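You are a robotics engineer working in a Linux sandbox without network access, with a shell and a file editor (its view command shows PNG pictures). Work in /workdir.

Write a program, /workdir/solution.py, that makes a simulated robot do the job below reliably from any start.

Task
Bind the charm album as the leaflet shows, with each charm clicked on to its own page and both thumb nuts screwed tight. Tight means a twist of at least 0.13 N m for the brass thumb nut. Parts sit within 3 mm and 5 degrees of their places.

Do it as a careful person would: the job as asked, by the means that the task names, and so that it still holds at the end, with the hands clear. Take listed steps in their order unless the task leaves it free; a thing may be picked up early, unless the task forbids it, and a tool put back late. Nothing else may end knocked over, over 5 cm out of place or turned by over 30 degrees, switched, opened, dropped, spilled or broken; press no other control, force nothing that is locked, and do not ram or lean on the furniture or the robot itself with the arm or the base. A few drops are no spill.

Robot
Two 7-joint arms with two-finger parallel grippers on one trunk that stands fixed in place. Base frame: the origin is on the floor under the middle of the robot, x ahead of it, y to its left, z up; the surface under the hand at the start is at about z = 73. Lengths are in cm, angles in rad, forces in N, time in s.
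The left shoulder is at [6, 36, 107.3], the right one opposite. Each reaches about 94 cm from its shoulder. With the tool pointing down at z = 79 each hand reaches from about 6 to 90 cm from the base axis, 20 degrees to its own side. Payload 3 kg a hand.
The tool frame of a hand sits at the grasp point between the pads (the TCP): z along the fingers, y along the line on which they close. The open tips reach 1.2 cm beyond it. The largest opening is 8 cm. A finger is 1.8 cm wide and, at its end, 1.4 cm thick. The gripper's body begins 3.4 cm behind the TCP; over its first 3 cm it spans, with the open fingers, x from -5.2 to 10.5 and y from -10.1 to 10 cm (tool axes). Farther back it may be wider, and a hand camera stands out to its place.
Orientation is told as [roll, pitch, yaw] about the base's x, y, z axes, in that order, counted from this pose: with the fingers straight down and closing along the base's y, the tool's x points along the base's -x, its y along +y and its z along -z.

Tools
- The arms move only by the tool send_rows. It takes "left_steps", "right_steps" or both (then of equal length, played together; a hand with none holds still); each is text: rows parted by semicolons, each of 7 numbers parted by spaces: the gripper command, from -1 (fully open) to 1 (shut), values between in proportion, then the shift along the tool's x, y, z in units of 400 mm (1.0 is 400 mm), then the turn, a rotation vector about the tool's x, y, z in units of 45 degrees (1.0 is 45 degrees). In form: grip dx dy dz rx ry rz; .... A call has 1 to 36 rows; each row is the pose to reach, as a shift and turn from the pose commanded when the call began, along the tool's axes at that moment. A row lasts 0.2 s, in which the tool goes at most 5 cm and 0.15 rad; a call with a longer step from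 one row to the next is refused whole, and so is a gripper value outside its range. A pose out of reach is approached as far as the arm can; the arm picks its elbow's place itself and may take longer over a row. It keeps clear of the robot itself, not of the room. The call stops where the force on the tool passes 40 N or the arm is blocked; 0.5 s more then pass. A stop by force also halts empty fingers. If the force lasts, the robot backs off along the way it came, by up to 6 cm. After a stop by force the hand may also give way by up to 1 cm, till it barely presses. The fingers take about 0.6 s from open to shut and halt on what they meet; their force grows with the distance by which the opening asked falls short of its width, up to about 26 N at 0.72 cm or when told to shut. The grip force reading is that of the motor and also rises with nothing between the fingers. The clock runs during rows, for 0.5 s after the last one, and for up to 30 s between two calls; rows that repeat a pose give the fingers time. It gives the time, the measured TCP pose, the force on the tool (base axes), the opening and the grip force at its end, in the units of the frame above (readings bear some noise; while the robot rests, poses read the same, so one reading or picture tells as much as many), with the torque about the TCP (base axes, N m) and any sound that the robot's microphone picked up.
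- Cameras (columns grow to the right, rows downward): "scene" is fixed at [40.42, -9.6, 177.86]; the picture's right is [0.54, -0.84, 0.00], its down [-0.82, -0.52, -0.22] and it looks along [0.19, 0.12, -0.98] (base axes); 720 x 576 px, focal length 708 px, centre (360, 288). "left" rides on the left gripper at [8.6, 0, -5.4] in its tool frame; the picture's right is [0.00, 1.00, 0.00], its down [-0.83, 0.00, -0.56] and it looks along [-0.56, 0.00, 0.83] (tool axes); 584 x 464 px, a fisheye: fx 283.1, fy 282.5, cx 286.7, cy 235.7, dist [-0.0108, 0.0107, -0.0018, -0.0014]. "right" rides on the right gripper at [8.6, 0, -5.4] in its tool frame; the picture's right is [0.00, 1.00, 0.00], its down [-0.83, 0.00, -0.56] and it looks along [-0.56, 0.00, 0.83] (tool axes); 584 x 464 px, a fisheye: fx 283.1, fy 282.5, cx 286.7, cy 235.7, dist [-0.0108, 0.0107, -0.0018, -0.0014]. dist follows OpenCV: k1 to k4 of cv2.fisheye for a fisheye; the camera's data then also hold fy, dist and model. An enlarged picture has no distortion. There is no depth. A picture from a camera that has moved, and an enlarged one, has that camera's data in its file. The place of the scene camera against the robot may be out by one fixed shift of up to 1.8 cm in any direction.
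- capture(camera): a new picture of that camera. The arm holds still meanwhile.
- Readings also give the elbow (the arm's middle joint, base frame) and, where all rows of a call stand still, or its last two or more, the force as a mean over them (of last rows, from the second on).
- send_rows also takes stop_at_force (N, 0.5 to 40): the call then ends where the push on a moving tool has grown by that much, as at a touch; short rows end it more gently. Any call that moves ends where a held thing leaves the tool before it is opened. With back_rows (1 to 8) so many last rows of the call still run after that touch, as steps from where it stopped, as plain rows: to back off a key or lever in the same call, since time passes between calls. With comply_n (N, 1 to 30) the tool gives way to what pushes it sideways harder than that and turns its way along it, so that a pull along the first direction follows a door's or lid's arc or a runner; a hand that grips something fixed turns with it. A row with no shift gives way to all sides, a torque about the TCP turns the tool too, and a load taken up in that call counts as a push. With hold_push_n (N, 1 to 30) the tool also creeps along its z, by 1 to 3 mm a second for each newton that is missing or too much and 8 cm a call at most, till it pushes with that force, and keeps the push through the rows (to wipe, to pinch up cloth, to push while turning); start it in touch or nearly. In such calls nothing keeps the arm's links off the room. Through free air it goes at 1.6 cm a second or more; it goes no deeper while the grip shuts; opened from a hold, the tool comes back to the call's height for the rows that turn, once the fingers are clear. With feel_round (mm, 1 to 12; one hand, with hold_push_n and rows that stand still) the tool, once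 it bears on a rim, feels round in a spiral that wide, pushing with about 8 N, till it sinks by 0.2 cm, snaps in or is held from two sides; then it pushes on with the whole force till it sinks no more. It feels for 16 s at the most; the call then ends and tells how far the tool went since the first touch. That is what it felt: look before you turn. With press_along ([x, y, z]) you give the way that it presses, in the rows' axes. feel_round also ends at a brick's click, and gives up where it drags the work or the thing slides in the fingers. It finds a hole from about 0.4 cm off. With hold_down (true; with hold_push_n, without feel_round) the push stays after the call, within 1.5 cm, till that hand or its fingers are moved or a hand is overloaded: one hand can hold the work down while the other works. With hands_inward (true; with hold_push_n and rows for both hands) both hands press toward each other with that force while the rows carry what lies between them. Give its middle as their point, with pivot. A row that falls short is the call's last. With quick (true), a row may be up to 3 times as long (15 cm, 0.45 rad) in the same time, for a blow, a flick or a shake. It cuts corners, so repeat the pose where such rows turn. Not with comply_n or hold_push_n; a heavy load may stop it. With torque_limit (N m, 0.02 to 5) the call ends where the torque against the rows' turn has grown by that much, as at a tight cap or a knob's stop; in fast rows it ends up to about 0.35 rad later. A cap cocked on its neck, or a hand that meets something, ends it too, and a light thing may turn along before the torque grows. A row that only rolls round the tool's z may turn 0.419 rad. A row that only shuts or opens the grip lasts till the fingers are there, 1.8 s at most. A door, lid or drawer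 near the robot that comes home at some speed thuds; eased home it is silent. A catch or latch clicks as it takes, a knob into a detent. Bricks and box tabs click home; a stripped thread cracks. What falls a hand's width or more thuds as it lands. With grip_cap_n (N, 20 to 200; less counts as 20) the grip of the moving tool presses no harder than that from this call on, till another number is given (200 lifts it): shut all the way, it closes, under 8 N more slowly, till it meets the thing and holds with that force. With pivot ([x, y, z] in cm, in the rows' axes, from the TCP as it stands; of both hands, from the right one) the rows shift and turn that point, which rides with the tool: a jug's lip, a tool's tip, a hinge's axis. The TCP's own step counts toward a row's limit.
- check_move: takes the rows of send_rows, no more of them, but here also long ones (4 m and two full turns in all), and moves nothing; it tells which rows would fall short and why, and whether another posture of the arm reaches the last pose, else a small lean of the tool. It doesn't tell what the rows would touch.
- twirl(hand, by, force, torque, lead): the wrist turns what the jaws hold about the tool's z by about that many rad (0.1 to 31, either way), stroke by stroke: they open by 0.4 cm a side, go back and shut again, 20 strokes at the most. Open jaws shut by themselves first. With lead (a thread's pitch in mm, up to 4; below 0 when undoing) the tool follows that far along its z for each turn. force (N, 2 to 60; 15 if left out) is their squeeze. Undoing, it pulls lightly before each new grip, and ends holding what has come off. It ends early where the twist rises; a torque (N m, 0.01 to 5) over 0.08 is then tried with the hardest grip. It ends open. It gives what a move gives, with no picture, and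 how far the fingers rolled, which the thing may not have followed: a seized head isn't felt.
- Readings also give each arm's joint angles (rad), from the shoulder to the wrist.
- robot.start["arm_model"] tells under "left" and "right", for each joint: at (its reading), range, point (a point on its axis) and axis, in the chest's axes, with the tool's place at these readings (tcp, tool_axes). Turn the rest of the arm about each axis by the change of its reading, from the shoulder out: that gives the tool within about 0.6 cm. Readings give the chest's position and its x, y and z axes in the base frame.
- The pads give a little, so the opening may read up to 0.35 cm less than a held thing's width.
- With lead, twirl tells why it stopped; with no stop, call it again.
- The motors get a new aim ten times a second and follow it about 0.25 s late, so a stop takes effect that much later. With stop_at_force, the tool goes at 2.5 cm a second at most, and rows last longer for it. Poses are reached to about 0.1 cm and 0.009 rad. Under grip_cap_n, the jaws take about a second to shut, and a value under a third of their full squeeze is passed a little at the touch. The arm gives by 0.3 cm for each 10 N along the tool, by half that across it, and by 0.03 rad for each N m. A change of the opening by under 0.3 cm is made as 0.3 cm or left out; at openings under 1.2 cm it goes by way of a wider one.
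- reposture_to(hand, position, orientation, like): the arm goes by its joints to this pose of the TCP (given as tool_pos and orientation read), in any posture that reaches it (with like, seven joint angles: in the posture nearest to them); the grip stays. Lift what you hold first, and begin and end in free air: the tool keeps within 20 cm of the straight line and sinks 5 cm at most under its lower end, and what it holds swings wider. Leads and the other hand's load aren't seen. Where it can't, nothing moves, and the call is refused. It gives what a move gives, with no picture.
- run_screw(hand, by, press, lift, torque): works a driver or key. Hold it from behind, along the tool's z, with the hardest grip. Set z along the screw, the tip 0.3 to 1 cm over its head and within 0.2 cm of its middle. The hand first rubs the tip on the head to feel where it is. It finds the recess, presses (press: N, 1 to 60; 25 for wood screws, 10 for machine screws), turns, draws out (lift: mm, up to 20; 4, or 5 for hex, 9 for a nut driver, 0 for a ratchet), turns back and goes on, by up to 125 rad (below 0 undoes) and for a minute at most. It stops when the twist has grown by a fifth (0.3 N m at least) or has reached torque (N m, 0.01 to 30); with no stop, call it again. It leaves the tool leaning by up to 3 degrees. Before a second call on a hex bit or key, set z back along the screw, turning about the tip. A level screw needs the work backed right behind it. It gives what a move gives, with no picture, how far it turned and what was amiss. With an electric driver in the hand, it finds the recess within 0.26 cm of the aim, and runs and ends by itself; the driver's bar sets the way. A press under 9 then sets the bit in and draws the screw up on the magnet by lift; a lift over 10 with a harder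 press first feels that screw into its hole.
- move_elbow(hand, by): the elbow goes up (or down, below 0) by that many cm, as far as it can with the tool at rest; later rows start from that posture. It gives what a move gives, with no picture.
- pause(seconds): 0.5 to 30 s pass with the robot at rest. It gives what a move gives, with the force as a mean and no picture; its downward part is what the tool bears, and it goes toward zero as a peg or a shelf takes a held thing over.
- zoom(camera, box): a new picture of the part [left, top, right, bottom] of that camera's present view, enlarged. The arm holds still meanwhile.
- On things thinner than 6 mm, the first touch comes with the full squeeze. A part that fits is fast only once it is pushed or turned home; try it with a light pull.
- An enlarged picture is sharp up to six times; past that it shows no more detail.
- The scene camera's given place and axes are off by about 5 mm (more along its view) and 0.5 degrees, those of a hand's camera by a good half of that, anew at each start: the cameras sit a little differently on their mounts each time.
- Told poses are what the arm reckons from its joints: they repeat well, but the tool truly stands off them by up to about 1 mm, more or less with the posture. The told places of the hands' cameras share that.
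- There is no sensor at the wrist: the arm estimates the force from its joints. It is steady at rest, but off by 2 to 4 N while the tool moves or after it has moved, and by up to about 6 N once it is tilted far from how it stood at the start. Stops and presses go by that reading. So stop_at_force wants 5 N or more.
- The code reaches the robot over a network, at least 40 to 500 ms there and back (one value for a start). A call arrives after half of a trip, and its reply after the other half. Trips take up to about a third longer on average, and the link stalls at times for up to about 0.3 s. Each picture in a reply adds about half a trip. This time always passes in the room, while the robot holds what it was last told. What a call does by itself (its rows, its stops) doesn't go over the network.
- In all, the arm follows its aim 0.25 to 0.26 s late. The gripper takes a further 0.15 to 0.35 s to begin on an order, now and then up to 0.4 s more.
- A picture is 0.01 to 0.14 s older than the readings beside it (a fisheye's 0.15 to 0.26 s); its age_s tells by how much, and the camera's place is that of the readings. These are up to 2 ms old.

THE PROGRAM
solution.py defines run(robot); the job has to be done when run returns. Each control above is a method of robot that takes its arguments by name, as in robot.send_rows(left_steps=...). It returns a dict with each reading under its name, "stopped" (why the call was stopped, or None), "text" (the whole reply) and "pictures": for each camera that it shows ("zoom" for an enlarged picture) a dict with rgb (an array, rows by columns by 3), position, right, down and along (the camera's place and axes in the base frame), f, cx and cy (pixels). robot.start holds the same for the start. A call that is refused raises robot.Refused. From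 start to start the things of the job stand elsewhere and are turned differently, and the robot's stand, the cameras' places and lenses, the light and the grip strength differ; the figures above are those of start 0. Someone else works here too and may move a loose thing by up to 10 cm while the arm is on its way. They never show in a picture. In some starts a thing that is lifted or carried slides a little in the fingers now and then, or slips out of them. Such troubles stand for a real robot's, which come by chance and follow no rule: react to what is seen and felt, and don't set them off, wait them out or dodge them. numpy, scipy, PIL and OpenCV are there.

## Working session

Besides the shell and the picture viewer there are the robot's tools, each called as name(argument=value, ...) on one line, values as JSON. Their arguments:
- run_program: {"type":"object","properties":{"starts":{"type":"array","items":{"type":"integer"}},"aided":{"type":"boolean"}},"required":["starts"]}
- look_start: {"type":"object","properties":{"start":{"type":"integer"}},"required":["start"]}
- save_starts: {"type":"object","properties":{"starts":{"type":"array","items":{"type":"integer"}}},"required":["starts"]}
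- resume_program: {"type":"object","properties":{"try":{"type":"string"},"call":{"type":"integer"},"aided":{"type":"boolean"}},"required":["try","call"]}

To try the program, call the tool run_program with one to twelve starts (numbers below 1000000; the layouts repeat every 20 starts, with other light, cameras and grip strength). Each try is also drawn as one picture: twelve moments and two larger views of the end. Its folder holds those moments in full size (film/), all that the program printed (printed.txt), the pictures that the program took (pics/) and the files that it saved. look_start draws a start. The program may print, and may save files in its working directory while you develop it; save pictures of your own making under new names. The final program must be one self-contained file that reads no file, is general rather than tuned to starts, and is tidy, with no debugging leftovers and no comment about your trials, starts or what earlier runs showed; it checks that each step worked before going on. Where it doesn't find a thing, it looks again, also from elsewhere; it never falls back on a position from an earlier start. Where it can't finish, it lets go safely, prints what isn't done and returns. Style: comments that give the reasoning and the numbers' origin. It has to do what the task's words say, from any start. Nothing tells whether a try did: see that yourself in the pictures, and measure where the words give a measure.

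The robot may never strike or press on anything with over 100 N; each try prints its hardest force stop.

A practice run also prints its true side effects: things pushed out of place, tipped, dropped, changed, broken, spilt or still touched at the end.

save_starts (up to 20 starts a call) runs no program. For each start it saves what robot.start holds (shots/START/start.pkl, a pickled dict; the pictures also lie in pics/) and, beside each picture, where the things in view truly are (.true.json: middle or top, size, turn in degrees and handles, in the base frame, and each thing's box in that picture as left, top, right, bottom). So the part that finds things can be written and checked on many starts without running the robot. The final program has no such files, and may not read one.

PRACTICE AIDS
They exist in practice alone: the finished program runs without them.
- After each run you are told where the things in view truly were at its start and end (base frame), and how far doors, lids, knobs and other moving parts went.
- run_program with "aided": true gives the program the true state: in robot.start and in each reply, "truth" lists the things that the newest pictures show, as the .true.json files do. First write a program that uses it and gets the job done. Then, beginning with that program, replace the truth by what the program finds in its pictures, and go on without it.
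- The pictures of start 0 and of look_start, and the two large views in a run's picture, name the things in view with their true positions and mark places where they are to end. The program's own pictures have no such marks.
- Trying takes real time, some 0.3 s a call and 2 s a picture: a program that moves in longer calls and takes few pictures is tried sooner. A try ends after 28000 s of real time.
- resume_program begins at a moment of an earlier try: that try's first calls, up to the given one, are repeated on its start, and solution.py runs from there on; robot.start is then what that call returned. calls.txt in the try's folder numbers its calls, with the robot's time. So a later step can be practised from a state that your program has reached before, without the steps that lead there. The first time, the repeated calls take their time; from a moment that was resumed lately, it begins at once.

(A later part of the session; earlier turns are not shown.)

```bash
cd /workdir; cat src/s3_hands.py src/s4_bench.py
```

```text
# --------------------------------------------------------------------------- hands

DOWN = pose(rotation=np.diag([-1.0, 1.0, -1.0]))
TIP = 1.2
OPEN, SHUT = 8.0, 0.0


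def tool_pose(position, yaw=0.0, swing=(0, 0, 0)):
    """The tool pointing down, turned by yaw (degrees), then leant by a level rotation vector."""
    return twist(np.r_[position, swing]) @ turn("z", yaw) @ DOWN


def swing_of(tool):
    axis = np.cross(-UP, tool[:3, 2])
    return axis / max(norm(axis), 1e-9) * np.arctan2(norm(axis), -tool[2, 2])


# The hand as boxes (low corner, high corner) in the tool's frame, measured in the other hand's pictures:
# the body in two steps, the block on its back, the camera and its stalk, and the wrist.
BODY = [((-1.9, -10.2, -5.5), (1.9, 10.2, -3.4)), ((-2.8, -10.4, -11.0), (2.8, 10.4, -5.5)),
        ((-5.2, -1.8, -8.5), (-2.8, 1.8, -4.3)), ((7.2, -2.2, -8.4), (10.9, 2.2, -4.6)),
        ((2.8, -0.8, -10.0), (7.2, 0.8, -7.0)), ((-4.4, -4.4, -14.0), (4.4, 4.4, -10.7)),
        ((-8.0, -9.0, -24.0), (8.0, 9.0, -14.0))]


def finger_boxes(gap, thick, top, end, wide=0.9):
    return [((-wide, gap / 2, top), (wide, gap / 2 + thick, end)),
            ((-wide, -gap / 2 - thick, top), (wide, -gap / 2, end))]


def finger_ends(gap):
    return finger_boxes(gap, 1.4, -0.6, TIP)


def finger_roots(gap):
    return finger_boxes(gap, 2.6, -3.4, -0.6, wide=1.05)


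def pad_edges(gap):
    """The edges of the open pads that the hand's own camera sees, as fitted in enlarged pictures."""
    ends = np.array([((0.845, 0.98, -0.4), (0.845, 0.98, 0.85)), ((0.75, 0.83, -0.59), (-0.7, 0.83, -0.59)),
                     ((-0.895, 0.2, -0.56), (-0.895, 0.6, -0.56)),
                     ((0.845, 0.25, 0.985), (0.845, 0.75, 0.985))]) + (0, gap / 2, 0)
    return Lines(np.vstack([ends, ends * (1, -1, 1)]), 0.06)


class Hand:
    """One arm with its gripper and camera."""

    def __init__(self, robot, side):
        self.robot, self.side, self.sign = robot, side, 1 if side == "left" else -1
        self.shoulder = (np.array(robot.start["chest position"])
                         + robot.start["arm_model"][side]["point"][0] @ np.array(robot.start["chest axes"]))
        self.lens = robot.start["pictures"][side]
        # What it holds: the part, its pose in the tool's frame and its width between the jaws.
        self.opening, self.part, self.load, self.width = OPEN, None, None, None
        self.sounds, self.beyond = [], []
        self.home = tool_pose((self.shoulder[0] + 36, self.shoulder[1] + 16 * self.sign, self.shoulder[2] - 2))
        self.note(robot.start)
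        self.mount = inv(self.tool) @ camera_pose(self.lens)

    def note(self, reply):
        angles = reply[self.side + "_orientation"]
        self.tool = pose(reply[self.side + "_tool_pos"], Rotation.from_euler("xyz", angles).as_matrix()) @ DOWN
        self.gap = reply[self.side + "_finger_gap"]
        self.roll = self.sign * (np.degrees(reply[self.side + "_joint angles"][6]) + 45)
        self.sounds += re.findall(r"\w+", str(reply.get("heard", "")))
        self.reply = reply
        return reply["stopped"]

    def ask(self, control, **arguments):
        try:
            return getattr(self.robot, control)(**arguments)
        except self.robot.Refused as refusal:
            raise Trouble(f"the {self.side} arm refused {control}: {refusal}") from refusal

    def holds(self):
        """The pads give by up to 0.35 cm, and they sink between a charm's teeth by a little more."""
        return self.part is not None and self.width - 0.65 < self.gap < self.width + 0.3

    def check_grip(self):
        if self.part and not self.holds():
            raise Trouble(f"the {self.part.name} is not in the {self.side} hand as it should be")

    def is_out(self):
        return apart(self.tool, self.home)[0] > 2

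    def wrist(self, tool):
        """The tool's yaw, and how far that is from the middle of the last joint's range.

        That joint runs from -209 to 119 degrees, so its middle is 45 degrees off the arm's own heading.
        """
        out = tool[:2, 3] - self.shoulder[:2]
        middle = np.degrees(np.arctan2(out[1], out[0])) - 45 * self.sign
        near = self.roll if tool is self.tool else 0.0
        off = near + wrap(heading(twist(np.r_[0, 0, 0, -swing_of(tool)]) @ tool @ DOWN) - middle - near)
        return middle + off, off

    def stretch(self, tool):
        """Shoulder to wrist, which is 21 cm behind the TCP and 8.8 cm off the tool's axis (arm_model)."""
        out = tool[:3, 3] - 21 * tool[:3, 2] - self.shoulder
        along = out @ tool[:3, 2]
        return np.hypot(along, norm(out - along * tool[:3, 2]) - 8.8)

    def reaches(self, tool):
        """Within the arm's 72 cm and the last joint's range, with some to spare, and not where it fell short."""
        return (self.stretch(tool) < 70.0 and abs(self.wrist(tool)[1]) < 150
                and not any(np.less(apart(tool, other), (7, 12)).all() for other in self.beyond))

    def way(self, stops, step, spin):
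        """Poses through the stops, at most step cm and spin rad apart, that keep the wrist in its range."""
        poses = []
        for a, b in zip([self.tool] + stops, stops):
            ends = np.array([np.r_[t[:3, 3], self.wrist(t)[0], swing_of(t)] for t in (a, b)])
            change = ends[1] - ends[0]
            count = max(norm(change[:3]) / step, (np.radians(abs(change[3])) + norm(change[4:])) / spin)
            between = np.linspace(*ends, int(count) + 2)[1:]
            poses += [tool_pose(row[:3], row[3], row[4:]) for row in between]
        return poses

    def rows(self, poses):
        units = np.repeat([40.0, np.pi / 4], 3)
        rows = [np.r_[1 - self.opening / 4, untwist(inv(self.tool) @ p) / units] for p in poses]
        return {self.side + "_steps": "; ".join(" ".join(f"{v:.5f}" for v in row) for row in rows)}

    def move(self, *stops, step=4.8, grip=None, **options):
        """Sets the jaws first if asked, then goes through the stops. Gives why it stopped early, or None."""
        poses = self.way(list(stops), step, 0.14) + [stops[-1]]
        if grip is not None:
            self.opening, poses = grip, [self.tool] * 2 + poses
        while poses:
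            # A row's turn is counted from the call's start, so a call has to end short of a half turn.
            count = next((i for i, p in enumerate(poses[:36]) if apart(self.tool, p)[1] > 160), 36)
            stopped = self.note(self.ask("send_rows", **self.rows(poses[:count]), **options))
            if stopped:
                return stopped
            poses = poses[count:]
        return None

    def touch(self, *stops, step=0.3):
        """Moves gently, and stops at a push of 7 N: the force reading itself wanders by up to 4."""
        return self.move(*stops, step=step, stop_at_force=7)

    def screens(self, tool):
        """Boxes that hide things from the camera: the fingers, the gripper's body and, last, what they hold."""
        boxes = np.array(finger_ends(self.gap) + finger_roots(self.gap) + BODY[:2])
        screens = [(tool @ pose((low + high) / 2), (high - low) / 2 + 0.08) for low, high in boxes]
        return screens + ([(tool @ self.load, self.part.shape.box() + 0.15)] if self.part else [])

    def picture(self, box=None):
        """A view placed by the arm's own reading, so that seeing and moving share their errors."""
        if box is None:
            picture = self.ask("capture", camera=self.side)["pictures"][self.side]
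        else:
            picture = self.ask("zoom", camera=self.side, box=box)["pictures"]["zoom"]
        return View(picture, self.tool @ self.mount, self.screens(self.tool))

    def look(self, points, margin):
        """An enlarged picture that takes in the points with a margin (cm) round them."""
        corners = (np.reshape(points, (-1, 1, 3)) + margin * np.vstack([np.eye(3), -np.eye(3)])).reshape(-1, 3)
        places = pixels(self.lens, apply(inv(self.tool @ self.mount), corners))
        size = self.lens["rgb"].shape[1::-1]
        low = np.clip(places.min(0), 0, np.subtract(size, 40))
        high = np.clip(places.max(0), low + 40, size)
        return self.picture([int(v) for v in (*low, *high)])


def fit_mount(mount, pads, pad_shots, page, page_shots):
    """Where a camera truly sits on its hand. A shot is a view with the tool's pose.

    The pads, which ride with the tool, fix the camera's place; a page that lies level and is seen from
    several places fixes how it is turned. Gives the mount, the page's pose and the share of edges that fit.
    """
    for reach in REACHES:
        traced = []
        for shape, (view, tool) in [(pads, s) for s in pad_shots] + [(PAGE, s) for s in page_shots]:
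            view.camera = tool @ mount
            frame = page if shape is PAGE else tool
            points, tangents = visible_edges(shape, frame, view)
            planes, found = view.trace(apply(frame, points), tangents @ frame[:3, :3].T,
                                       reach if shape is PAGE else min(reach, 0.07))
            traced.append((shape, tool, points[found], planes[found]))

        def changed(x):
            return mount @ twist(x[:6]), page @ twist([*x[6:9], 0, 0, x[9]])

        def misses(x):
            camera, lying = changed(x)
            return np.concatenate([
                (apply(inv(camera) @ (inv(tool) @ lying if shape is PAGE else np.eye(4)), points) * planes).sum(1)
                for shape, tool, points, planes in traced] + [0.01 * x])

        fit = least_squares(misses, np.zeros(10), loss="cauchy", f_scale=reach / 4)
        mount, page = changed(fit.x)
    return mount, page, float(np.mean(np.abs(fit.fun) < 0.03))


# --------------------------------------------------------------------------- the bench and its heights

TABLE_HEIGHT = 73.0
# The board's frame has the album's axes; its origin is the middle of the back cover's top in the jig.
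BOARD_Z, TABLE_Z, RAILS_Z, JIG_Z = -0.6, -1.7, 0.3, 0.4
BOARD_LOW, BOARD_HIGH = np.array([-40.0, -17.65]), np.array([40.0, 13.35])
# The leaflet is a sheet that leans back from its foot; its frame is the middle of that foot.
LEAFLET_WIDTH, LEAFLET_LENGTH, LEAFLET_SLOPE, LEAFLET_Z = 42.4, 30.3, 60.0, -1.3

# Ranges of hue (degrees), saturation and lightness as View.tones gives them, against the board's grey.
# Each is the measured colour with some 10 degrees and a third to spare. Brass also shows as a pale glare.
COLOURS = {
    "wood": [(53, 70, 0.40, 0.74, 0.6, 1.6)], "brass": [(66, 88, 0.76, 2.0, 0.4, 2.5), (72, 100, 0.2, 2.0, 1.5, 3.0)],
    "purple": [(-55, -20, 0.25, 0.8, 0.4, 1.6)], "white": [(-180, 180, 0.0, 0.18, 1.3, 3.0)],
    "teal": [(-176, -146, 0.33, 1.0, 0.5, 1.6)], "red": [(22, 42, 0.85, 2.5, 0.3, 1.2)],
    "blue": [(-142, -112, 0.3, 1.1, 0.5, 1.4)], "yellow": [(68, 88, 0.8, 2.5, 0.6, 1.8)],
    "green": [(96, 135, 0.3, 1.0, 0.5, 1.3)], "pink": [(8, 42, 0.25, 0.7, 1.0, 2.0)],
    "black": [(-180, 180, 0.0, 0.45, 0.2, 0.66)],
}
# The leaflet's leaves from the bottom up: the page, the place of its rails on the board, and its charm.
# A strip goes under each page.
LEAVES = [("blue", (20, 8), "gold ring", "brass", RING), ("yellow", (-20, -1.5), "purple flower", "purple", FLOWER),
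          ("green", (20, -11), "white hexagon", "white", HEXAGON), ("pink", (-20, 8), "teal sun", "teal", SUN),
          ("black", (20, -1.5), "red cog", "red", COG)]
LEAF = STRIP.thick + PAGE.thick
STACK = len(LEAVES) * LEAF
# A nut slips this far on to its post before the thread takes it.
NUT_ENTRY = 0.37
RAILS = {colour: pose((*place, RAILS_Z + PAGE.thick / 2)) for colour, place, *_ in LEAVES}


def block(low, high):
    return grid(*zip(low, high))


class Part:
    """One of the loose things.

    Its frame is None while it is held or lost; last is then where it was last known to be. It is rough
    while it needs a close look before it is taken. Its seat is its pose on the album or, if it has one,
    on its page. Failed lists the tool's poses at which it could not be taken.
    """

    def __init__(self, name, colour, shape, seat, page=None):
        self.name, self.colour, self.shape, self.seat, self.page = name, colour, shape, seat, page
        self.frame = self.last = None
        self.rough = self.held = self.bound = False
        self.failed, self.shoved = [], 0

    def solid(self):
        return apply(self.frame, self.shape.solid)

    def lose(self, place):
        self.frame, self.last, self.held = None, place, False


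def strip_seat(level):
    return pose((SPINE_X, 0, level * LEAF + STRIP.thick / 2))


def nut_seat(foot):
    return pose((*foot, POST_HEIGHT - NUT_ENTRY + NUT.thick / 2))


@lru_cache(maxsize=None)
def skin(boxes, spacing):
    """Points over all faces of some boxes but their backs (low z, toward the wrist)."""
    points = []
    for low, high in boxes:
        inside = grid(*[np.linspace(a, b, int((b - a) / spacing) + 2) for a, b in zip(low, high)])
        points.append(inside[(np.isclose(inside, high).any(1) | np.isclose(inside, low)[:, :2].any(1))])
    return np.vstack(points)


def finger_skin(gap, spare=0.0):
    """The room that the fingers' ends sweep between a gap and that much more on each side."""
    return skin(tuple(finger_boxes(round(gap, 1), 1.4 + spare, -0.6, TIP)), 0.4)


class Terrain:
    """The height of things over the table, as a map. What clears it can come and go straight from above."""

    CELL, SIZE = 0.1, 1300

    def __init__(self, board, solids):
        self.corner = board[:2, 3] - self.CELL * self.SIZE / 2
        self.heights = np.full((self.SIZE, self.SIZE), board[2, 3] + TABLE_Z, np.float32)
        for solid in sorted(solids, key=lambda points: points[:, 2].max()):
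            hull = cv2.convexHull(self.cells(solid)[:, ::-1].astype(np.int32))
            cv2.fillConvexPoly(self.heights, hull, float(solid[:, 2].max()))
        # Sideways margins: 0.1 cm for the fingers, whose place is known best, and 0.6 cm for the rest.
        self.tight, self.wide = (cv2.dilate(self.heights, cv2.getStructuringElement(cv2.MORPH_ELLIPSE, (n, n)))
                                 for n in (3, 13))

    def cells(self, points):
        return np.clip(np.rint((points[..., :2] - self.corner) / self.CELL).astype(int), 0, self.SIZE - 1)

    def sunk(self, points, heights):
        """How far the deepest of the points (last axis but one) lies under the map."""
        cells = self.cells(points)
        return (heights[cells[..., 0], cells[..., 1]] - points[..., 2]).max(-1)

    def body_lift(self, tool):
        return self.sunk(apply(tool, skin(tuple(BODY), 0.8)), self.wide) + 0.3

    def lift(self, tool, gap, spare=0.0):
        """How far the hand would have to rise from that pose to touch nothing; below 0 it is clear."""
        roots = skin(tuple(finger_roots(round(gap + 2 * spare, 1))), 0.4)
        return max(self.sunk(apply(tool, finger_skin(gap, round(spare, 1))), self.tight),
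                   self.sunk(apply(tool, roots), self.tight) + 0.2, self.body_lift(tool))

    def crowding(self, tool):
        """A small cost for a pose whose body stands over something near, as the posts."""
        return 0.3 * max(0.0, 2 + self.body_lift(tool))


class Bench:
    """What is known of the work place."""

    def __init__(self):
        self.strips = [Part("spine strip", "wood", STRIP, strip_seat(len(LEAVES) - 1)) for _ in LEAVES]
        self.pages = [Part(colour + " page", colour, PAGE, pose(UP * ((level + 1) * LEAF - PAGE.thick / 2)))
                      for level, colour in enumerate(RAILS)]
        # In the leaflet a corner or tooth of each charm points along its page; the cog's is 12.75 degrees off.
        on_pin = pose((PIN_X, 0, (PAGE.thick + COG.thick) / 2))
        self.charms = [Part(name, colour, shape, on_pin @ turn("z", 12.75 * (shape is COG)), page)
                       for (_, _, name, colour, shape), page in zip(LEAVES, self.pages)]
        self.nuts = [Part("thumb nut", "brass", NUT, nut_seat(foot)) for foot in PAGE.holes[:2]]
        self.parts = self.pages + self.nuts + self.charms + self.strips
        self.board = self.album = self.leaflet = None

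    def seat(self, part):
        if part.page is None:
            return self.album @ part.seat
        return (part.page.frame if part.page.bound else self.seat(part.page)) @ part.seat

    def stack(self):
        """How high the album's spine is so far."""
        return sum(part.shape.thick for part in self.strips + self.pages if part.bound)

    def screens(self):
        """The box with which the album, under its top page, hides things from a camera."""
        height = LEAF * sum(page.bound for page in self.pages) - 0.5
        return [(raised(self.album, height / 2), np.r_[PAGE.box()[:2], height / 2])] if height > 0 else []

    def loose(self):
        return [part for part in self.parts if part.frame is not None and not part.bound]

    def greys(self):
        """Points all over the board, whose grey is the measure for colours."""
        return apply(self.board, grid(span(39, 1), np.arange(-17, 13), [BOARD_Z]))

    def floor(self, place):
        """The height of the board or, beside it, of the table."""
        inside = apply(inv(self.board), (*place[:2], 0))[:2]
        on_board = (inside > BOARD_LOW).all() and (inside < BOARD_HIGH).all()
        return self.board[2, 3] + (BOARD_Z if on_board else TABLE_Z)

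    def bears(self, shape, frame):
        """Whether a part can lie like that: flat, with its middle borne and no corner inside the board."""
        under = frame[2, 3] - shape.thick / 2
        floors = [self.floor(corner) for corner in apply(frame, at_height(0.85 * shape.corners))]
        return tilt(frame) < 4 and abs(under - self.floor(frame[:3, 3])) < 0.4 and under > max(floors) - 0.4

    def jig_solids(self):
        """The jig's corner blocks, the back cover with its charm, and the posts."""
        blocks = [block((4.3, 1.0, BOARD_Z), (7.1, 3.8, JIG_Z)) * (*sides, 1) for sides in grid((1, -1), (1, -1))]
        cover = [PAGE.solid - UP * PAGE.thick / 2, COG.solid + (PIN_X, 0, COG.thick / 2)]
        for hole in PAGE.holes[:2]:
            ring = hole + polar(POST_RADIUS, np.arange(0, 360, 45))
            cover.append(np.vstack([at_height(ring), at_height(ring, POST_HEIGHT)]))
        return [apply(self.board, solid) for solid in blocks] + [apply(self.album, solid) for solid in cover]

    def leaflet_solids(self):
        """The leaflet in narrow bands, 4 cm wider each side, as its panels can be taken for one another.

        Till it is found, it counts as a wall along the board's far edge.
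        """
        frame, half = self.leaflet, LEAFLET_WIDTH / 2 + 4
        if frame is None:
            frame, half = self.board @ pose((0, BOARD_HIGH[1] + 1, LEAFLET_Z)), BOARD_HIGH[0]
        return [apply(frame @ turn("x", LEAFLET_SLOPE), block((-half, up - 0.25, -0.5), (half, up, 0)))
                for up in np.arange(0.25, LEAFLET_LENGTH + 0.25, 0.25)]

    def terrain(self, without=(), more=()):
        solids = [apply(self.board, block((*BOARD_LOW, TABLE_Z), (*BOARD_HIGH, BOARD_Z)))]
        solids += [apply(self.board @ rails, block((-5.5, -2.5, -1), (5.5, 2.5, -PAGE.thick / 2)))
                   for rails in RAILS.values()]
        solids += self.jig_solids() + self.leaflet_solids() + list(more)
        for part in self.parts:
            if part not in without and part.frame is not None:
                solids.append(part.solid())
                if part.shape is PAGE:
                    solids.append(apply(part.frame, block((PIN_X - 0.25, -0.25, 0),
                                                          (PIN_X + 0.25, 0.25, PAGE.thick / 2 + PIN_HEIGHT))))
        return Terrain(self.board, solids)
```

```bash
cd /workdir; cat src/s5_plan.py src/s6_survey.py
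```

```text
# --------------------------------------------------------------------------- choosing grasps

# tool: the pose at which the jaws shut; width: the part between them; spare: the room on each side before;
# load: the part's pose in the tool's frame once the jaws have squared it up.
Grasp = namedtuple("Grasp", "cost hand tool width spare load")
LEANS = (0, 10, -10, 20, -20, 30, -30, 40, -40)
# Places (x, z) on the pad at which the middle of a part's wall may lie. The pad spans 1.8 by 1.7 cm.
BITES = grid(span(0.6, 0.2), [0], np.arange(0.35, 1.11, 0.05))
# Opening of each jaw on letting go.
RELEASE = 0.3


def is_flat(frame):
    return tilt(frame) < 4


def upright(frame):
    return frame if frame[2, 2] >= 0 else frame @ turn("x", 180)


def leant(yaw, lean, roll=0):
    """The tool turned by yaw, its closing line sloped by roll, and leant about that line."""
    return turn("z", yaw) @ DOWN @ turn("x", roll) @ turn("y", lean)


def strain(hand, tool):
    """The cost of a pose near the end of the arm's reach or the wrist's range, where it is least exact."""
    return max(0.0, hand.stretch(tool) - 66) / 2 + (hand.wrist(tool)[1] / 130) ** 4


def best_bite(part, terrain, turned, pinch):
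    """Sets the turned tool on a pinch (a frame whose x runs through both walls) as deep as there is room."""
    shape, rotation, middle = part.shape, turned[:3, :3], pinch[:3, 3]
    half = (apply(inv(pinch), part.solid())[:, 0]).max()
    width = 2 * np.abs((part.solid() - middle) @ rotation[:, 1]).max()
    walls = BITES + np.array([[1], [-1]])[:, None] * (half * pinch[:3, 0] @ rotation) * (1, 0, 1)
    fits = ((np.abs(walls[..., 0]) < 0.65) & (np.abs(walls[..., 2] - 0.35) < 0.76)).all(0)
    costs = 4 * norm(walls - (0, 0, 0.35), axis=2).max(0) + 2 * np.abs(BITES[:, 0])
    places = middle - BITES @ rotation.T
    usual = middle - 0.8 * rotation[:, 2]
    fits &= places[:, 2] > usual[2] + terrain.body_lift(pose(usual, rotation))
    if is_flat(part.frame):
        # On the album the tips have to stay over what the part is put on; beside a page there is room.
        lowest = places[:, 2] + (finger_skin(width) @ rotation[2]).min()
        under = {PAGE: -0.55 - 3 * abs(rotation[2, 1]), STRIP: 0.08, NUT: 0.24}.get(shape, 0.14)
        fits &= lowest > middle[2] - shape.thick / 2 + under
    options = []
    for spare, price in ((0.7, 0.0), (0.4, 1.0), (0.2, 3.0)):
        sunk = terrain.sunk(places[fits][:, None] + finger_skin(width, spare) @ rotation.T, terrain.tight)
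        options += [(cost + price, place, spare) for cost, place, depth in zip(costs[fits], places[fits], sunk)
                    if depth < (-0.03 if shape is PAGE else -0.08)]
        if options:
            break
    if not options:
        return None
    cost, place, spare = min(options, key=lambda option: option[0])
    tool = pose(place, rotation)
    held = inv(tool) @ pinch
    # The jaws square a part up unless it lies so askew that they meet it beyond its diagonal.
    askew = np.cross(held[:3, 0], (0, np.sign(held[1, 0]), 0))
    if norm(askew) < shape.thick / (2 * half):
        held = twist(np.r_[held[:3, 3], askew]) @ pose(rotation=held[:3, :3])
    return Grasp(cost, None, tool, width, spare, held @ inv(pinch) @ part.frame)


def grasps(part, hands, terrain):
    """The ways to take a part that touch nothing else, cheapest first."""
    found = []
    for number, (angle, offset) in enumerate(part.shape.pinches):
        pinch = part.frame @ turn("z", angle) @ pose((0, offset, 0))
        slope = np.degrees(np.arcsin(pinch[2, 0]))
        # The hand is 20 cm wide and stands 4.6 cm over its tips, so it can follow a slope up to 18 degrees.
        follow = np.clip(slope, -18, 18)
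        if abs(slope - follow) > 18 * (part.shape is STRIP and number > 0):
            continue
        # A strip or a page is best held by its first pinch, which runs through both holes: then a
        # push of the posts can't pivot it between the pads.
        price = abs(slope) / 5 + (3 + abs(offset) / 2 if number and len(part.shape.holes) > 1 else 0)
        # Rolled a little, a hand that takes a page gains room from the leaflet.
        rolls = (0, 5, -5) if part.shape is PAGE and not number else [0]
        for side, lean, roll in grid((1, -1), LEANS[:-2] if part.shape is PAGE else LEANS, rolls):
            turned = leant(heading(pinch) + 90 * side, lean, follow * side + roll)
            near = pose(pinch[:3, 3]) @ turned @ pose((0, 0, -0.8))
            able = [hand for hand in hands if hand.reaches(near)]
            grasp = able and terrain.body_lift(near) < 0.6 and best_bite(part, terrain, turned, pinch)
            # A page that rises toward the hand's camera would blind it.
            blind = grasp and grasp.load[0, 3] > 2 and grasp.load[2, 3] < -0.5
            if grasp and not blind and terrain.lift(grasp.tool, grasp.width, grasp.spare) < 0:
                again = sum(np.less(apart(grasp.tool, tool), (1.5, 25)).all() for tool in part.failed)
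                cost = grasp.cost + price + (lean / 20) ** 2 + abs(roll) + 4 * again
                found += [grasp._replace(cost=cost + strain(hand, grasp.tool), hand=hand) for hand in able]
    return sorted(found, key=lambda grasp: grasp.cost)


def entry(part):
    """How high over its seat a part is when it first meets the posts or the pin."""
    return PIN_HEIGHT if part.page else POST_HEIGHT - part.seat[2, 3] + part.shape.thick / 2


def placing(part, hand, load, width, seat, terrain):
    """The best way to bring a held part to its seat, or None.

    Gives the cost, the tool's pose with the part on the seat, and how far over that the hand has to let
    go because its body would meet the posts. Once past their ledge, a strip or a page slides down by
    itself; a charm or a nut has to be brought all the way.
    """
    shape = part.shape
    most = np.clip(entry(part) - LEDGE - 0.4, 0.65, 2.2) if len(shape.holes) > 1 else 0.0
    if shape is NUT and (tilt(load) > 3 or norm(load[:2, 3]) > 0.2):
        return None
    if shape is PAGE and abs(apply(inv(load), (0, 0, 0.4))[0] - SPINE_X) > 1.2:
        return None
    options = []
    for spin in np.arange(0, 360, shape.period or 15):
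        # Strips, charms and nuts are alike on both faces.
        tool = seat @ turn("z", spin) @ inv(load if load[2, 2] < 0 or shape is PAGE else load @ turn("x", 180))
        if tool[2, 2] > -0.7 or abs(tool[2, 1]) > 0.15 or not hand.reaches(tool):
            continue
        short = max(0.0, terrain.lift(tool, width, RELEASE))
        if short <= most:
            turning = apart(hand.tool, tool)[1] / 60 if hand.part else 0.0
            options.append((strain(hand, tool) + short + terrain.crowding(tool) + turning, tool, short))
    return min(options, key=lambda option: option[0], default=None)


def levelling(load):
    """The best lean at which to let a held part go over the board, and its tilt then.

    Beyond 24 degrees one way the hand's camera would meet the board, beyond 40 the other way its back.
    """
    options = [(lean, tilt(leant(0, lean) @ load)) for lean in range(-24, 41, 2)]
    return min(options, key=lambda option: option[1] + option[0] ** 2 / 200)


def direct_plans(part, seat, terrain, options):
    """Those of the grasps from which the part can go straight to its seat, with the cost of that added."""
    best = np.inf
    for grasp in options:
        if grasp.cost > best:
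            break
        way = placing(part, grasp.hand, grasp.load, grasp.width, seat, terrain)
        if way:
            best = min(best, grasp.cost + way[0])
            yield grasp._replace(cost=grasp.cost + way[0])


def plans(part, hands, seat, terrain):
    """Grasps for a part, best first. One after which it has to be laid down and taken anew costs 8 more."""
    options = grasps(part, hands, terrain)
    found = list(direct_plans(part, seat, terrain, options[:60]))
    for grasp in options[:40]:
        if found and grasp.cost + 8 > min(other.cost for other in found):
            break
        # From 35 degrees even a nut, the tallest part, still falls on to its face.
        left = levelling(grasp.load)[1]
        if left < 35:
            found.append(grasp._replace(cost=grasp.cost + 8 + left / 10 + (20 if part.shape is PAGE else 0)))
    return sorted(found, key=lambda grasp: grasp.cost)


def way_out(part, grasp, bench):
    """The sideways shift that a part needs before it can rise, as when it lies under a page's corner."""
    terrain = bench.terrain(without=[part])
    roofs = Terrain(bench.board, [page.solid() for page in bench.loose() if page.shape is PAGE and page is not part])
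    top = at_height(part.solid()[:, :2], part.solid()[:, 2].max())
    for shift in at_height(np.vstack([(0, 0)] + [polar(far, np.arange(0, 360, 30)) for far in (0.4, 0.8, 1.3, 2)])):
        if roofs.sunk(top + shift, roofs.tight) < 0 and terrain.lift(pose(shift) @ grasp.tool, grasp.width) < 0:
            return shift
    return np.zeros(3)


def resting_places(part, hand, bench):
    """Where the hand can lay its part on the board with room for the fingers all round, nearest first.

    Each is the tool's pose on letting go, and the part's pose once it has fallen flat.
    """
    terrain, shape = bench.terrain(), part.shape
    places = apply(bench.board, grid(span(36, 2), np.arange(-14, 8, 1.5), [BOARD_Z]))
    room = grid(*[np.linspace(-half, half, int(4 * half)) for half in shape.box()[:2] + 2.2], [0.1 - shape.thick / 2])
    lean = levelling(hand.load)[0]
    options = []
    for yaw in range(0, 360, 30):
        held = leant(yaw, lean) @ hand.load
        fallen = turn("z", heading(held))
        # The part's lowest corner comes to 0.1 cm over the board.
        height = 0.1 - (shape.solid @ held[2, :3]).min()
        around = places[:, None] + UP * shape.thick / 2 + apply(fallen, room)
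        for place in places[terrain.sunk(around, terrain.tight) < 0]:
            tool = pose(place + UP * height - held[:3, 3]) @ leant(yaw, lean)
            cost = norm(place - hand.tool[:3, 3]) / 20 + norm(place - bench.board[:3, 3]) / 10 + strain(hand, tool)
            options.append((cost + apart(tool, hand.tool)[1] / 90, tool, pose(place + UP * shape.thick / 2) @ fallen))
    for _, tool, frame in sorted(options, key=lambda option: option[0]):
        lift = terrain.lift(tool, hand.width, RELEASE) + 0.1
        if lift < 0.9 and hand.reaches(tool) and bench.bears(shape, frame):
            yield raised(tool, max(0.0, lift)), frame


def shoves(part, hands, bench):
    """Ways to push a part with the shut fingertips till it lies flat and free, best first.

    Each is the hand, the tool's poses at the start and the end, and the place that the part is pushed to.
    """
    terrain, solid, middle = bench.terrain(without=[part]), part.solid(), part.frame[:3, 3]
    low = max(solid[:, 2].min(), bench.board[2, 3] + TABLE_Z)
    # It can slide over what it rests on now, as the board's edge, and down from there; never up.
    outline = at_height(solid[:, :2], max(low, *map(bench.floor, solid)) + 0.2)
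    ring = at_height(polar(part.shape.radius + 2, np.arange(0, 360, 15)))

    def barred(points):
        cells = terrain.cells(points)
        return np.mean(terrain.heights[cells[:, 0], cells[:, 1]] > points[:, 2])

    options = []
    for angle, far in grid(np.arange(0, 360, 22.5), (2, 3.5, 5.5)):
        way = at_height(polar(1, [angle]))[0]
        end = np.r_[(middle + far * way)[:2], bench.floor(middle + far * way) + 0.2]
        # The table may end 6 cm from the board.
        inside = apply(inv(bench.board), end)[:2]
        if (end[2] > low + 0.6 or (inside < BOARD_LOW - 3.5).any() or (inside > BOARD_HIGH + 3.5).any()
                or barred(at_height(solid[:, :2] + far * way[:2], end[2]))
                or any(barred(outline + gone * way) > barred(outline) for gone in np.arange(0.5, far, 0.5))):
            continue
        along, aside = (solid - middle) @ way, np.abs((solid - middle) @ np.cross(UP, way))
        # The shut fingers' end measures 1.8 by 2.8 cm; it pushes best with its wide side.
        for yaw, front, half in ((0, 0.9, 1.4), (180, 0.9, 1.4), (90, 1.4, 0.9), (270, 1.4, 0.9)):
            start = tool_pose(np.r_[(middle + (along.min() - front - 0.4) * way)[:2], low + TIP], angle + yaw)
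            lane = along[aside < half].min() - along.min() + 0.4 + far
            lift = max(terrain.lift(pose(gone * way) @ start, SHUT) for gone in np.linspace(0, lane, 6))
            start = raised(start, max(lift + 0.15, np.ptp(solid[:, 2]) - 0.7))
            stop = pose(lane * way) @ start
            bite = solid[(aside < half) & (along < 0.3), 2].max() - (start[2, 3] - TIP)
            # Pushed squarely on a wall a part goes straight; one that stands falls, where across it would roll.
            askew = along[aside < half].min() - along.min() + abs(np.cross(way, part.frame[:3, 2])[2])
            cost = far / 4 + 8 * barred(end + ring) + 3 * askew + front - 2 * bite
            options += [(cost + strain(hand, start), hand, start, stop, end) for hand in hands
                        if bite > 0.25 and hand.reaches(start) and hand.reaches(stop)]
    return [option[1:] for option in sorted(options, key=lambda option: option[0])]


# --------------------------------------------------------------------------- finding things

def outline(corners, frame):
    ends = apply(frame, at_height(corners))
    return list(zip(ends, np.roll(ends, -1, 0)))


# The board's rim with the back cover and the pages on their rails; a page that is gone does little harm.
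BOARD_EDGES = Lines(outline(block(BOARD_LOW, BOARD_HIGH)[[0, 1, 3, 2]], pose(UP * BOARD_Z))
                    + outline(PAGE.corners, np.eye(4))
                    + [edge for rails in RAILS.values() for edge in outline(PAGE.corners, raised(rails, 0.15))], 1.0)
# The leaflet's foot and sides, and the printed lines between its panels.
LEAFLET_EDGES = Lines(apply(turn("x", LEAFLET_SLOPE), np.array(
    [((-21.2, y, 0), (21.2, y, 0)) for y in (0, 0.7, 9.4)]
    + [((x, 0, 0), (x, 18, 0)) for x in (-21.2, -20.2, -12.1, -4.0, 8.1, 20.3, 21.2)])), 0.6)


def coloured(view, colour, greys):
    """A mask of the picture's places that have that colour."""
    tones = view.tones(greys)
    mask = np.zeros(tones[0].shape, bool)
    for ranges in COLOURS[colour]:
        mask |= np.all([(tone >= low) & (tone <= high)
                        for tone, low, high in zip(tones, ranges[::2], ranges[1::2])], 0)
    if colour == "white":
        # The table is nearly as light, so white has to stand out from any longer patch or band through it.
        size = int(5 * view.scale(greys.mean(0))) | 1
        ground = np.max([cv2.morphologyEx(tones[2], cv2.MORPH_OPEN, line.astype(np.uint8)) for line in
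                         (np.ones((1, size)), np.ones((size, 1)), np.eye(size), np.eye(size)[::-1])], 0)
        mask &= tones[2] - ground > 0.15
    return mask.astype(np.float32)


def colour_map(views, colour, places, greys, known=()):
    """Which of the places (rows x columns x 3) some view shows in that colour, apart from known solids."""
    result = np.zeros(places.shape[:2], np.float32)
    for view in views:
        mask = coloured(view, colour, greys)
        for solid in known:
            hull = cv2.convexHull(np.clip(view.project(solid), -3000, 3000).astype(np.int32))
            cv2.fillConvexPoly(mask, hull, 0)
            cv2.polylines(mask, [hull], True, 0, 1 + int(0.5 * view.scale(solid.mean(0))))
        spots = view.project(places)
        seen = cv2.remap(mask, spots.astype(np.float32), None, cv2.INTER_LINEAR, borderValue=0)
        result = np.maximum(result, seen)
    return result


def sheet(xs, ys, z):
    return grid(xs, ys, [z]).reshape(len(xs), len(ys), 3)


def find_board(views, table):
    """The board's pose to a centimetre or so, from the pattern of its four bright pages; or None."""
    cell = 0.5
    places = sheet(np.arange(15, 115, cell), np.arange(-75, 75, cell), table - TABLE_Z + RAILS_Z + PAGE.thick)
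    greys = places[::8, ::8].reshape(-1, 3)
    maps = {colour: cv2.blur(colour_map(views, colour, places, greys), (25, 12))
            for colour in ("blue", "yellow", "green", "pink")}
    best = (0.0, None)
    for yaw in span(30, 1) - 90:
        total = sum(np.roll(maps[colour], -np.rint(apply(turn("z", yaw), RAILS[colour][:3, 3])[:2] / cell).astype(int),
                            (0, 1)) for colour in maps)
        at = np.unravel_index(total.argmax(), total.shape)
        if total[at] > best[0]:
            best = total[at], pose((*(places[at][:2] - (cell / 2, 0)), table - TABLE_Z)) @ turn("z", yaw)
    # A whole page counts about 0.8, so this asks for more than two of them.
    return best[1] if best[0] > 1.8 else None


def fit_board(views, board):
    frames = [raised(board, z) @ turn("z", yaw) for z, yaw in grid(span(0.3, 0.3), span(2, 0.5))]
    frame, share = locate(BOARD_EDGES, views, frames, grid(span(1.6, 0.2), span(1.6, 0.2), [0]),
                          LEVEL * (1, 1, 5, 0.01, 0.01, 1), 0.2, 2)
    return frame if share > 0.5 else None


def fit_leaflet(views, board):
    frames = [board @ pose((x, y, LEAFLET_Z)) @ turn("z", yaw)
              for x, y, yaw in grid(span(12, 4), BOARD_HIGH[1] + np.array([2, 6]), span(10, 1))]
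    frame, share = locate(LEAFLET_EDGES, views, frames, grid(span(2, 0.25), span(2, 0.25), [0]),
                          LEVEL * (1, 1, 0.1, 0.01, 0.01, 1), 0.25, 10)
    return frame if share > 0.45 else None


def fit_loose(bench, part, views, place, reach, close=False):
    """Fits a part within reach (cm) of a place: lying flat on the board or the table, or else any way up.

    Gives its pose, the share of its edge that fits, the share of its face that has its colour, and
    whether it is the flat fit.
    """
    shape = part.shape
    around = place + shape.radius * np.vstack([np.eye(3), -np.eye(3)])
    views = sorted((view for view in views if view.shows(around).mean() > 0.6),
                   key=lambda view: norm(view.camera[:2, 3] - place[:2]))[:2]
    if not views:
        return None, 0.0, 0.0, False
    masks = [coloured(view, part.colour, bench.greys()) for view in views]

    def fill(frame):
        face = apply(frame, shape.solid * (0.75, 0.75, 0.5))
        return np.mean([sample(mask, view.project(face)[None]).mean() for mask, view in zip(masks, views)])

    frames = spins(shape, pose((*place[:2], bench.floor(place) + shape.thick / 2)))
    flat, flat_share = locate(shape, views, frames, grid(span(reach, 0.12), span(reach, 0.12), [0]), LEVEL, 0.12)
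    borne = bench.bears(shape, flat)
    flat = levelled(flat, bench.floor(flat[:3, 3]) + shape.thick / 2)
    if not borne or flat_share < (0.8 if close else 0.7):
        step = 0.15 if close and shape is not PAGE else 0.2
        shifts = grid(span(reach, step), span(reach, step), span(1.0, 1.5 * step))
        # Seen edge on, a rim is easily taken for the board's edge, so the colour has a say too.
        frame, share = locate(shape, views, any_way_up(shape, place, 2.5 * step), shifts, LOOSE, step, 8,
                              bonus=lambda frame: 0.6 * fill(frame))
        for _ in range(2 * close):
            frame, share = max((frame, share), refine(shape, views, frame, LOOSE, (0.3, 0.25) + REACHES),
                               key=lambda fit: fit[1])
        if not borne or share > flat_share + 0.05:
            return frame, share, fill(frame), False
    return flat, flat_share, fill(flat), True


def fit_seated(part, seat, views):
    """Fits a part on or over its seat. Gives its pose and the share of its edge that fits.

    A strip or a page may hang on the posts, a page then with its far end down.
    """
    shape = part.shape
    frames = [seat @ turn("z", yaw) for yaw in (span(2, 1) if shape is PAGE else [0])]
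    if len(shape.holes) > 1:
        holes = pose((shape.holes[0, 0], 0, 0))
        frames += [raised(seat, height) @ holes @ turn("y", droop) @ inv(holes)
                   for height in np.arange(0.2, entry(part) + 0.3, 0.2)
                   for droop in (np.arange(0, min(7 * height, 20) + 1, 1.5) if shape is PAGE else [0])]
    return locate(shape, views, frames, grid(span(0.3, 0.1), span(0.3, 0.1), [0]),
                  np.array([0.15, 0.15, 0.15, 0.03, 0.03, 0.2]), guess=seat)


def find_parts(bench, views, height=None):
    """Looks for the lost parts, first by colour, then by shape.

    Pages and the album, whose print has the parts' colours, are left out, unless a height (in the
    board's frame) is given at which to look on top of things.
    """
    cell = 0.2
    xs = np.arange(BOARD_LOW[0] - 8, BOARD_HIGH[0] + 12, cell)
    ys = np.arange(BOARD_LOW[1] - 6, BOARD_HIGH[1] + 10, cell)
    places = apply(bench.board, sheet(xs, ys, BOARD_Z + 0.4 if height is None else height))
    for colour in dict.fromkeys(part.colour for part in bench.parts):
        lost = sorted((part for part in bench.parts if part.colour == colour and part.frame is None and not part.held),
                      key=lambda part: part.last is None)
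        if not lost:
            continue
        known = [part.solid() for part in bench.parts if part.frame is not None
                 and (height is None or part.colour == colour and not part.bound)]
        known += [np.vstack(bench.leaflet_solids()[::20])] + (bench.jig_solids() if height is None else [])
        seen = colour_map(views, colour, places, bench.greys(), known)
        kinds = {part.shape: part for part in lost}
        radius = max(shape.radius for shape in kinds)
        fits = []
        for _ in range(len(lost) + 3):
            cover = cv2.blur(seen, (25, 25) if PAGE in kinds else (7, 7))
            at = np.unravel_index(cover.argmax(), cover.shape)
            if cover[at] < 0.25 or sum(fit[0] > 1.1 for fit in fits) >= len(lost):
                break
            # The middle of the patch round that peak is the first guess of the part's middle.
            away = norm(places - places[at], axis=2)
            place = np.average(places.reshape(-1, 3), 0, (seen * (away < 1.3 * radius)).ravel())
            frame, share, fill, flat, shape = max(((*fit_loose(bench, part, views, place, 0.8 + radius / 4), shape)
                                                   for shape, part in kinds.items()), key=lambda fit: fit[1] + 0.1 * fit[3])
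            if share > 0.5 and fill > 0.3 and not any(part.bound and apart(part.frame, frame)[0] < 0.7
                                                      for part in bench.parts):
                fits.append((share + 0.1 * flat + 0.2 * fill, frame, flat, shape))
                seen[(np.abs(apply(inv(frame), places)) < shape.box() + (0.8, 0.8, 2.0)).all(2)] = 0
            seen[away < 1.2] = 0
        for score, frame, flat, shape in sorted(fits, key=lambda fit: -fit[0]):
            part = next((part for part in lost if part.shape is shape and part.frame is None), None)
            if part and all(other.frame is None or apart(other.frame, frame)[0] > 1.4 for other in lost):
                part.frame, part.rough = upright(frame), not flat
                debug("found", part.name, score, apply(inv(bench.board), frame[:3, 3]), tilt(frame), flat)
```

```bash
cd /workdir; cat src/s7_arms.py
```

```text
# --------------------------------------------------------------------------- moving and looking

class Arms:
    """The two hands over the bench. One works at a time; the other waits at its own side."""

    def __init__(self, robot):
        self.hands = [Hand(robot, "left"), Hand(robot, "right")]
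        self.bench = Bench()

    def nearest(self, tool):
        """The hand for that pose: the one at work while it reaches, else the nearer."""
        return min(self.hands, key=lambda hand: (not hand.reaches(tool), hand.stretch(tool) - 10 * hand.is_out()))

    def clearance(self, hand, tool, terrain):
        gaps = hand.gap, hand.gap if hand.part else hand.opening
        lift = terrain.lift(tool, min(gaps), abs(gaps[1] - gaps[0]) / 2)
        if hand.part:
            lift = max(lift, terrain.sunk(apply(tool @ hand.load, hand.part.shape.solid), terrain.wide))
        return -lift

    def rise(self, hand, least=0.0, **options):
        """Goes straight up, by least cm or more, till the hand and its load are clear of everything."""
        height = max(least, 1.6 - self.clearance(hand, hand.tool, self.bench.terrain()))
        if height > 0 or options:
            hand.move(raised(hand.tool, height), step=1.5, **options)

    def travel(self, hand, goal):
        """Goes up, across and down, 1.5 cm over everything and no higher, so what slips out falls little."""
        for other in self.hands:
            if other is not hand and goal is not hand.home and other.is_out():
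                self.travel(other, other.home)
        terrain = self.bench.terrain()
        stops = [hand.tool] + hand.way([goal], 3.5, 0.135)
        fine = [hand.tool] + hand.way(stops[1:], 0.9, 0.04)
        needs = np.array([tool[2, 3] + max(0.0, 1.5 - self.clearance(hand, tool, terrain)) for tool in fine])
        reach = len(fine) // (len(stops) - 1) + 1
        for i, at in enumerate(np.linspace(0, len(fine) - 1, len(stops)).round().astype(int)):
            near = slice(max(0, at - reach), at + reach + 1)
            low = [need for need, tool in zip(needs[near], fine[near]) if need > tool[2, 3]]
            stops[i] = raised(stops[i], max(low + [stops[i][2, 3]]) - stops[i][2, 3])
        # The arm cuts corners, so it dwells at the top of a climb and of a descent.
        first = [stops[0]] * 2 if stops[0][2, 3] > hand.tool[2, 3] + 0.1 else []
        last = [stops[-1], goal] if stops[-1][2, 3] > goal[2, 3] + 0.1 else []
        # A picture is a quarter second old, so the arm also rests a little at its goal.
        stopped = hand.move(*first, *stops[1:], *last, goal, goal)
        hand.check_grip()
        if stopped:
            raise Trouble(f"the {hand.side} arm was stopped on its way: {stopped}")
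        if np.greater(apart(hand.tool, goal), (0.7, 3)).any():
            hand.beyond.append(goal)
            raise Trouble(f"the {hand.side} arm fell short of its goal")

    def vantages(self, hand, points, stance):
        """Poses of the tool, turned as in stance, from which its camera sees the points; with their costs."""
        middle = (points.max(0) + points.min(0)) / 2
        for offset in grid(span(10, 2), span(10, 2), (11, 14, 18, 24)):
            tool = pose(middle + offset - stance[:3, :3] @ hand.mount[:3, 3], stance[:3, :3])
            camera = tool @ hand.mount
            if -offset @ camera[:3, 2] > 0.67 * norm(offset) and hand.reaches(tool):
                # Some 20 degrees off the vertical a picture shows heights and still pins the place well.
                slant = np.degrees(np.arctan2(norm(offset[:2]), offset[2]))
                aside = np.degrees(np.arccos(-offset @ camera[:3, 2] / norm(offset)))
                view = View(hand.lens, camera, self.bench.screens() + hand.screens(tool))
                hidden = 1 - view.shows(points, 20).mean()
                yield 20 * hidden + abs(slant - 20) / 10 + aside / 30 + offset[2] / 4, tool

    def look(self, hand, points, margin):
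        view = hand.look(points, margin)
        view.screens += self.bench.screens()
        return view

    def looks(self, hand, points, stance, count, margin=0.8):
        """Pictures of the points from count places some way apart, the tool turned as in stance if it can be."""
        terrain = self.bench.terrain()
        views, used, options = [], [], []
        for yaw in (0, 90, -90, 180):
            options += self.vantages(hand, points, turn("z", yaw) @ stance)
            while len(views) < count:
                options.sort(key=lambda option: option[0] + norm((option[1] - hand.tool)[:3, 3]) / 20)
                tool = next((tool for cost, tool in options if (cost < 16 or yaw == 180)
                             and all(norm(((tool - other) @ hand.mount)[:2, 3]) > 5 for other in used)
                             and self.clearance(hand, tool, terrain) > 1.5), None)
                if tool is None:
                    break
                used.append(tool)
                self.travel(hand, tool)
                views.append(self.look(hand, points, margin))
            if views:
                return views
        raise Trouble(f"the {hand.side} hand finds no place to look from")

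    def overview(self, x, y, hand=None):
        """A picture some 40 cm square round that place on the board, from 38 cm up; with its hand and pose."""
        tool = tool_pose(apply(self.bench.board, (x, y - 4, 32.3)), heading(self.bench.board) + 90)
        hand = hand or self.nearest(tool)
        self.travel(hand, tool)
        # This part of the fisheye's picture lies between straight down and the fingers.
        return hand.picture([147, 0, 427, 280]), hand, hand.tool

    # ----- the first survey

    def calibrate(self, hand, page):
        """Finds the true place of a hand's camera, which is told only to about half a centimetre."""
        shots = []
        for offset in ((0, 0, 11), (-6, 5, 11), (-6, -5, 14)):
            self.travel(hand, tool_pose(page.frame[:3, 3] + offset))
            shots.append((hand.look(page.solid(), 1.8), hand.tool))
        pads = pad_edges(hand.gap)
        sides = [View(hand.look(apply(hand.tool, (0, side * 4.6, 0.2)), 2.0).picture, hand.mount) for side in (1, -1)]
        shift, share = locate(pads, sides, [pose(p) for p in grid(*[span(1.2, 0.4)] * 3)],
                              grid(*[span(0.25, 0.05)] * 3), np.array([1, 1, 1, 0.01, 0.01, 0.01]), 0.05, 4)
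        mount = inv(shift) @ hand.mount
        for view, tool in shots:
            view.camera = tool @ mount
        frames = [raised(page.frame, z) @ turn("z", yaw) for z, yaw in grid(span(0.8, 0.4), span(3, 1))]
        lying, _ = locate(PAGE, [view for view, _ in shots], frames, grid(span(1.8, 0.1), span(1.8, 0.1), [0]),
                          LEVEL * (1, 1, 5, 1, 1, 1))
        mount, lying, fit = fit_mount(mount, pads, [(view, np.eye(4)) for view in sides],
                                      levelled(lying, lying[2, 3]), shots)
        debug("calibrated", hand.side, share, fit, lying[:3, 3], untwist(inv(hand.mount) @ mount))
        if min(share, fit) < 0.7:
            return False
        hand.mount, page.frame = mount, lying
        return True

    def set_board(self, board):
        self.bench.board = self.bench.album = board
        for page in self.bench.pages:
            page.frame = board @ RAILS[page.colour]

    def spot_board(self):
        """Finds the board roughly in both fisheyes' whole pictures, taken from well over the leaflet's top."""
        for ahead in (54, 44, 64):
            for hand in self.hands:
                hand.move(tool_pose((ahead, 24 * hand.sign, TABLE_HEIGHT + 37)), step=3.5)
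            board = find_board([hand.picture() for hand in self.hands], TABLE_HEIGHT)
            if board is not None:
                return board
        raise Trouble("the board with the pages can't be found")

    def survey(self):
        """Calibrates both cameras, and finds the board, the leaflet and the loose parts."""
        bench = self.bench
        self.set_board(self.spot_board())
        shots, heights = [], []
        for hand in self.hands:
            shots += [self.overview(-x * hand.sign, -2, hand) for x in (11, 33)]
            # A black page's edges hardly show against their own shadow, so it is no good for this.
            near = sorted((page for page in bench.pages if page.colour != "black"),
                          key=lambda page: norm(page.frame[:3, 3] - hand.shoulder))[:2]
            page = next((page for page in near * 2 if self.calibrate(hand, page)), None)
            if page is None:
                raise Trouble(f"the {hand.side} camera can't be calibrated")
            heights.append(page.frame[2, 3] - RAILS[page.colour][2, 3])
        for view, hand, tool in shots:
            view.camera = tool @ hand.mount
        views = [view for view, _, _ in shots]
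        board = fit_board(views, levelled(bench.board, np.mean(heights)))
        if board is None:
            views += [self.overview(x, -6)[0] for x in (22, 0, -22)]
            board = fit_board(views, levelled(bench.board, np.mean(heights)))
        if board is None:
            raise Trouble("the board's edges can't be made out")
        self.set_board(levelled(board, np.mean(heights)))
        bench.leaflet = fit_leaflet(views, bench.board)
        debug("board", bench.board[:3, 3], heading(bench.board), bench.leaflet is not None)
        find_parts(bench, views)
        if any(part.frame is None for part in bench.parts):
            find_parts(bench, [self.overview(x, 2)[0] for x in (38, 20, 0, -20, -38)])

    # ----- single parts

    def inspect(self, part):
        """Takes a close look at a part that may lie askew. Says whether it is there."""
        place, stance = part.frame[:3, 3], turn("z", heading(self.bench.board) + 90) @ DOWN
        hand = self.nearest(pose(place + 8 * UP) @ stance)
        views = self.looks(hand, part.solid(), stance, 2, margin=2.2)
        frame, share, fill, _ = fit_loose(self.bench, part, views, place, 1.8, close=True)
        debug("inspected", part.name, share, fill, tilt(frame) if share else 0, view=views, shape=part.shape, frame=frame)
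        if share < 0.45 or fill < 0.2:
            part.lose(place)
            return False
        part.frame, part.rough = upright(frame), False
        return True

    def seek(self, part):
        """Looks for a lost part: round its last place, then all over; on the board, the pages and the album."""
        rounds = [[(x, y) for x in xs] for xs, y in (((-33, -11, 11, 33), -2), ((42, 22, 0, -22, -42), -7),
                                                     ((-27, -5, 5, 27), 3))]
        if part.last is not None:
            x, y, _ = apply(inv(self.bench.board), part.last)
            rounds.insert(0, [(x + aside, np.clip(y, -7, 3)) for aside in (-7, 7)])
        for places in rounds:
            views = [self.overview(*place)[0] for place in places]
            debug("seek", part.name, view=views)
            for height in (None, RAILS_Z + 0.7, self.bench.stack() + 0.6):
                find_parts(self.bench, views, height)
                if part.frame is not None and self.inspect(part):
                    return
        raise Trouble(f"the {part.name} can't be found")

    def sight(self, hand, part):
        """Measures a part anew from where the hand is, as someone may have moved it. Says whether it could."""
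        view, shape = self.look(hand, part.solid(), 1.2), part.shape
        frames = [part.frame @ turn("z", yaw) for yaw in span(4, 1 if shape is PAGE else 4)]
        doubt = LEVEL * (1, 1, 0.4, 1, 1, 1) if is_flat(part.frame) else np.repeat([0.15, 0.1], 3)
        frame, share = locate(shape, [view], frames, grid(span(0.6, 0.1), span(0.6, 0.1), [0]), doubt, guess=part.frame)
        debug("sight", part.name, share, (frame - part.frame)[:3, 3], view=view, shape=shape, frame=frame)
        seen = share > 0.6 and view.shows(part.solid()).mean() > 0.5
        if seen:
            part.frame = frame
        return seen

    def weigh_up(self, hand):
        """Measures how the held part sits between the pads, as it may have turned or slid there."""
        shape = hand.part.shape
        view = hand.look(apply(hand.tool @ hand.load, shape.solid), 1.0)
        view.screens.pop()
        load, share = held_fit(shape, view, hand.tool, hand.load)
        debug("held", hand.part.name, share, load[:3, 3], change(hand.load, load), hand.gap, tool=hand.tool, load=hand.load, view=view, shape=shape, frame=hand.tool @ load)
        if share > 0.5:
            hand.load = load
        return share > 0.5

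    def find_seat(self, hand, stance):
        """Measures what the held part goes on to: the back cover has play in its jig, and a page on the posts."""
        bench, page = self.bench, hand.part.page
        album = levelled(bench.album, bench.board[2, 3])
        if page:
            shape, expected, doubt = PAGE, levelled(page.frame, (album @ page.seat)[2, 3]), LEVEL * (1, 1, 1, 4, 4, 1)
            points = apply(expected, PAGE.solid[PAGE.solid[:, 0] > -2])
        else:
            feet = [foot for foot in PAGE.holes[:2]
                    if not any(nut.bound and np.allclose(nut.seat[:2, 3], foot) for nut in bench.nuts)]
            shape, expected = Posts(feet, bench.stack()), album
            doubt = LEVEL * (1, 1, 1, 1, 1, 1 if len(feet) > 1 else 0.01)
            heights = np.linspace(max(bench.stack(), 2.5), POST_HEIGHT, 5)
            points = apply(album, np.vstack([at_height(feet, height) for height in heights]))
        views = self.looks(hand, points, stance, 2)
        spine = pose((SPINE_X, 0, 0))
        frames = [expected @ spine @ turn("z", yaw) @ inv(spine) for yaw in span(3, 1.5)]
        frame, share = locate(shape, views, frames, grid(span(0.5, 0.05), span(0.5, 0.05), span(0.15, 0.05)),
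                              doubt, 0.05, guess=expected)
        debug("seat", share, change(expected @ spine, frame @ spine), view=views, shape=shape, frame=frame)
        if share < 0.45:
            raise Trouble(f"the place for the {hand.part.name} can't be made out")
        if page:
            page.frame = frame
        else:
            bench.album = frame
```

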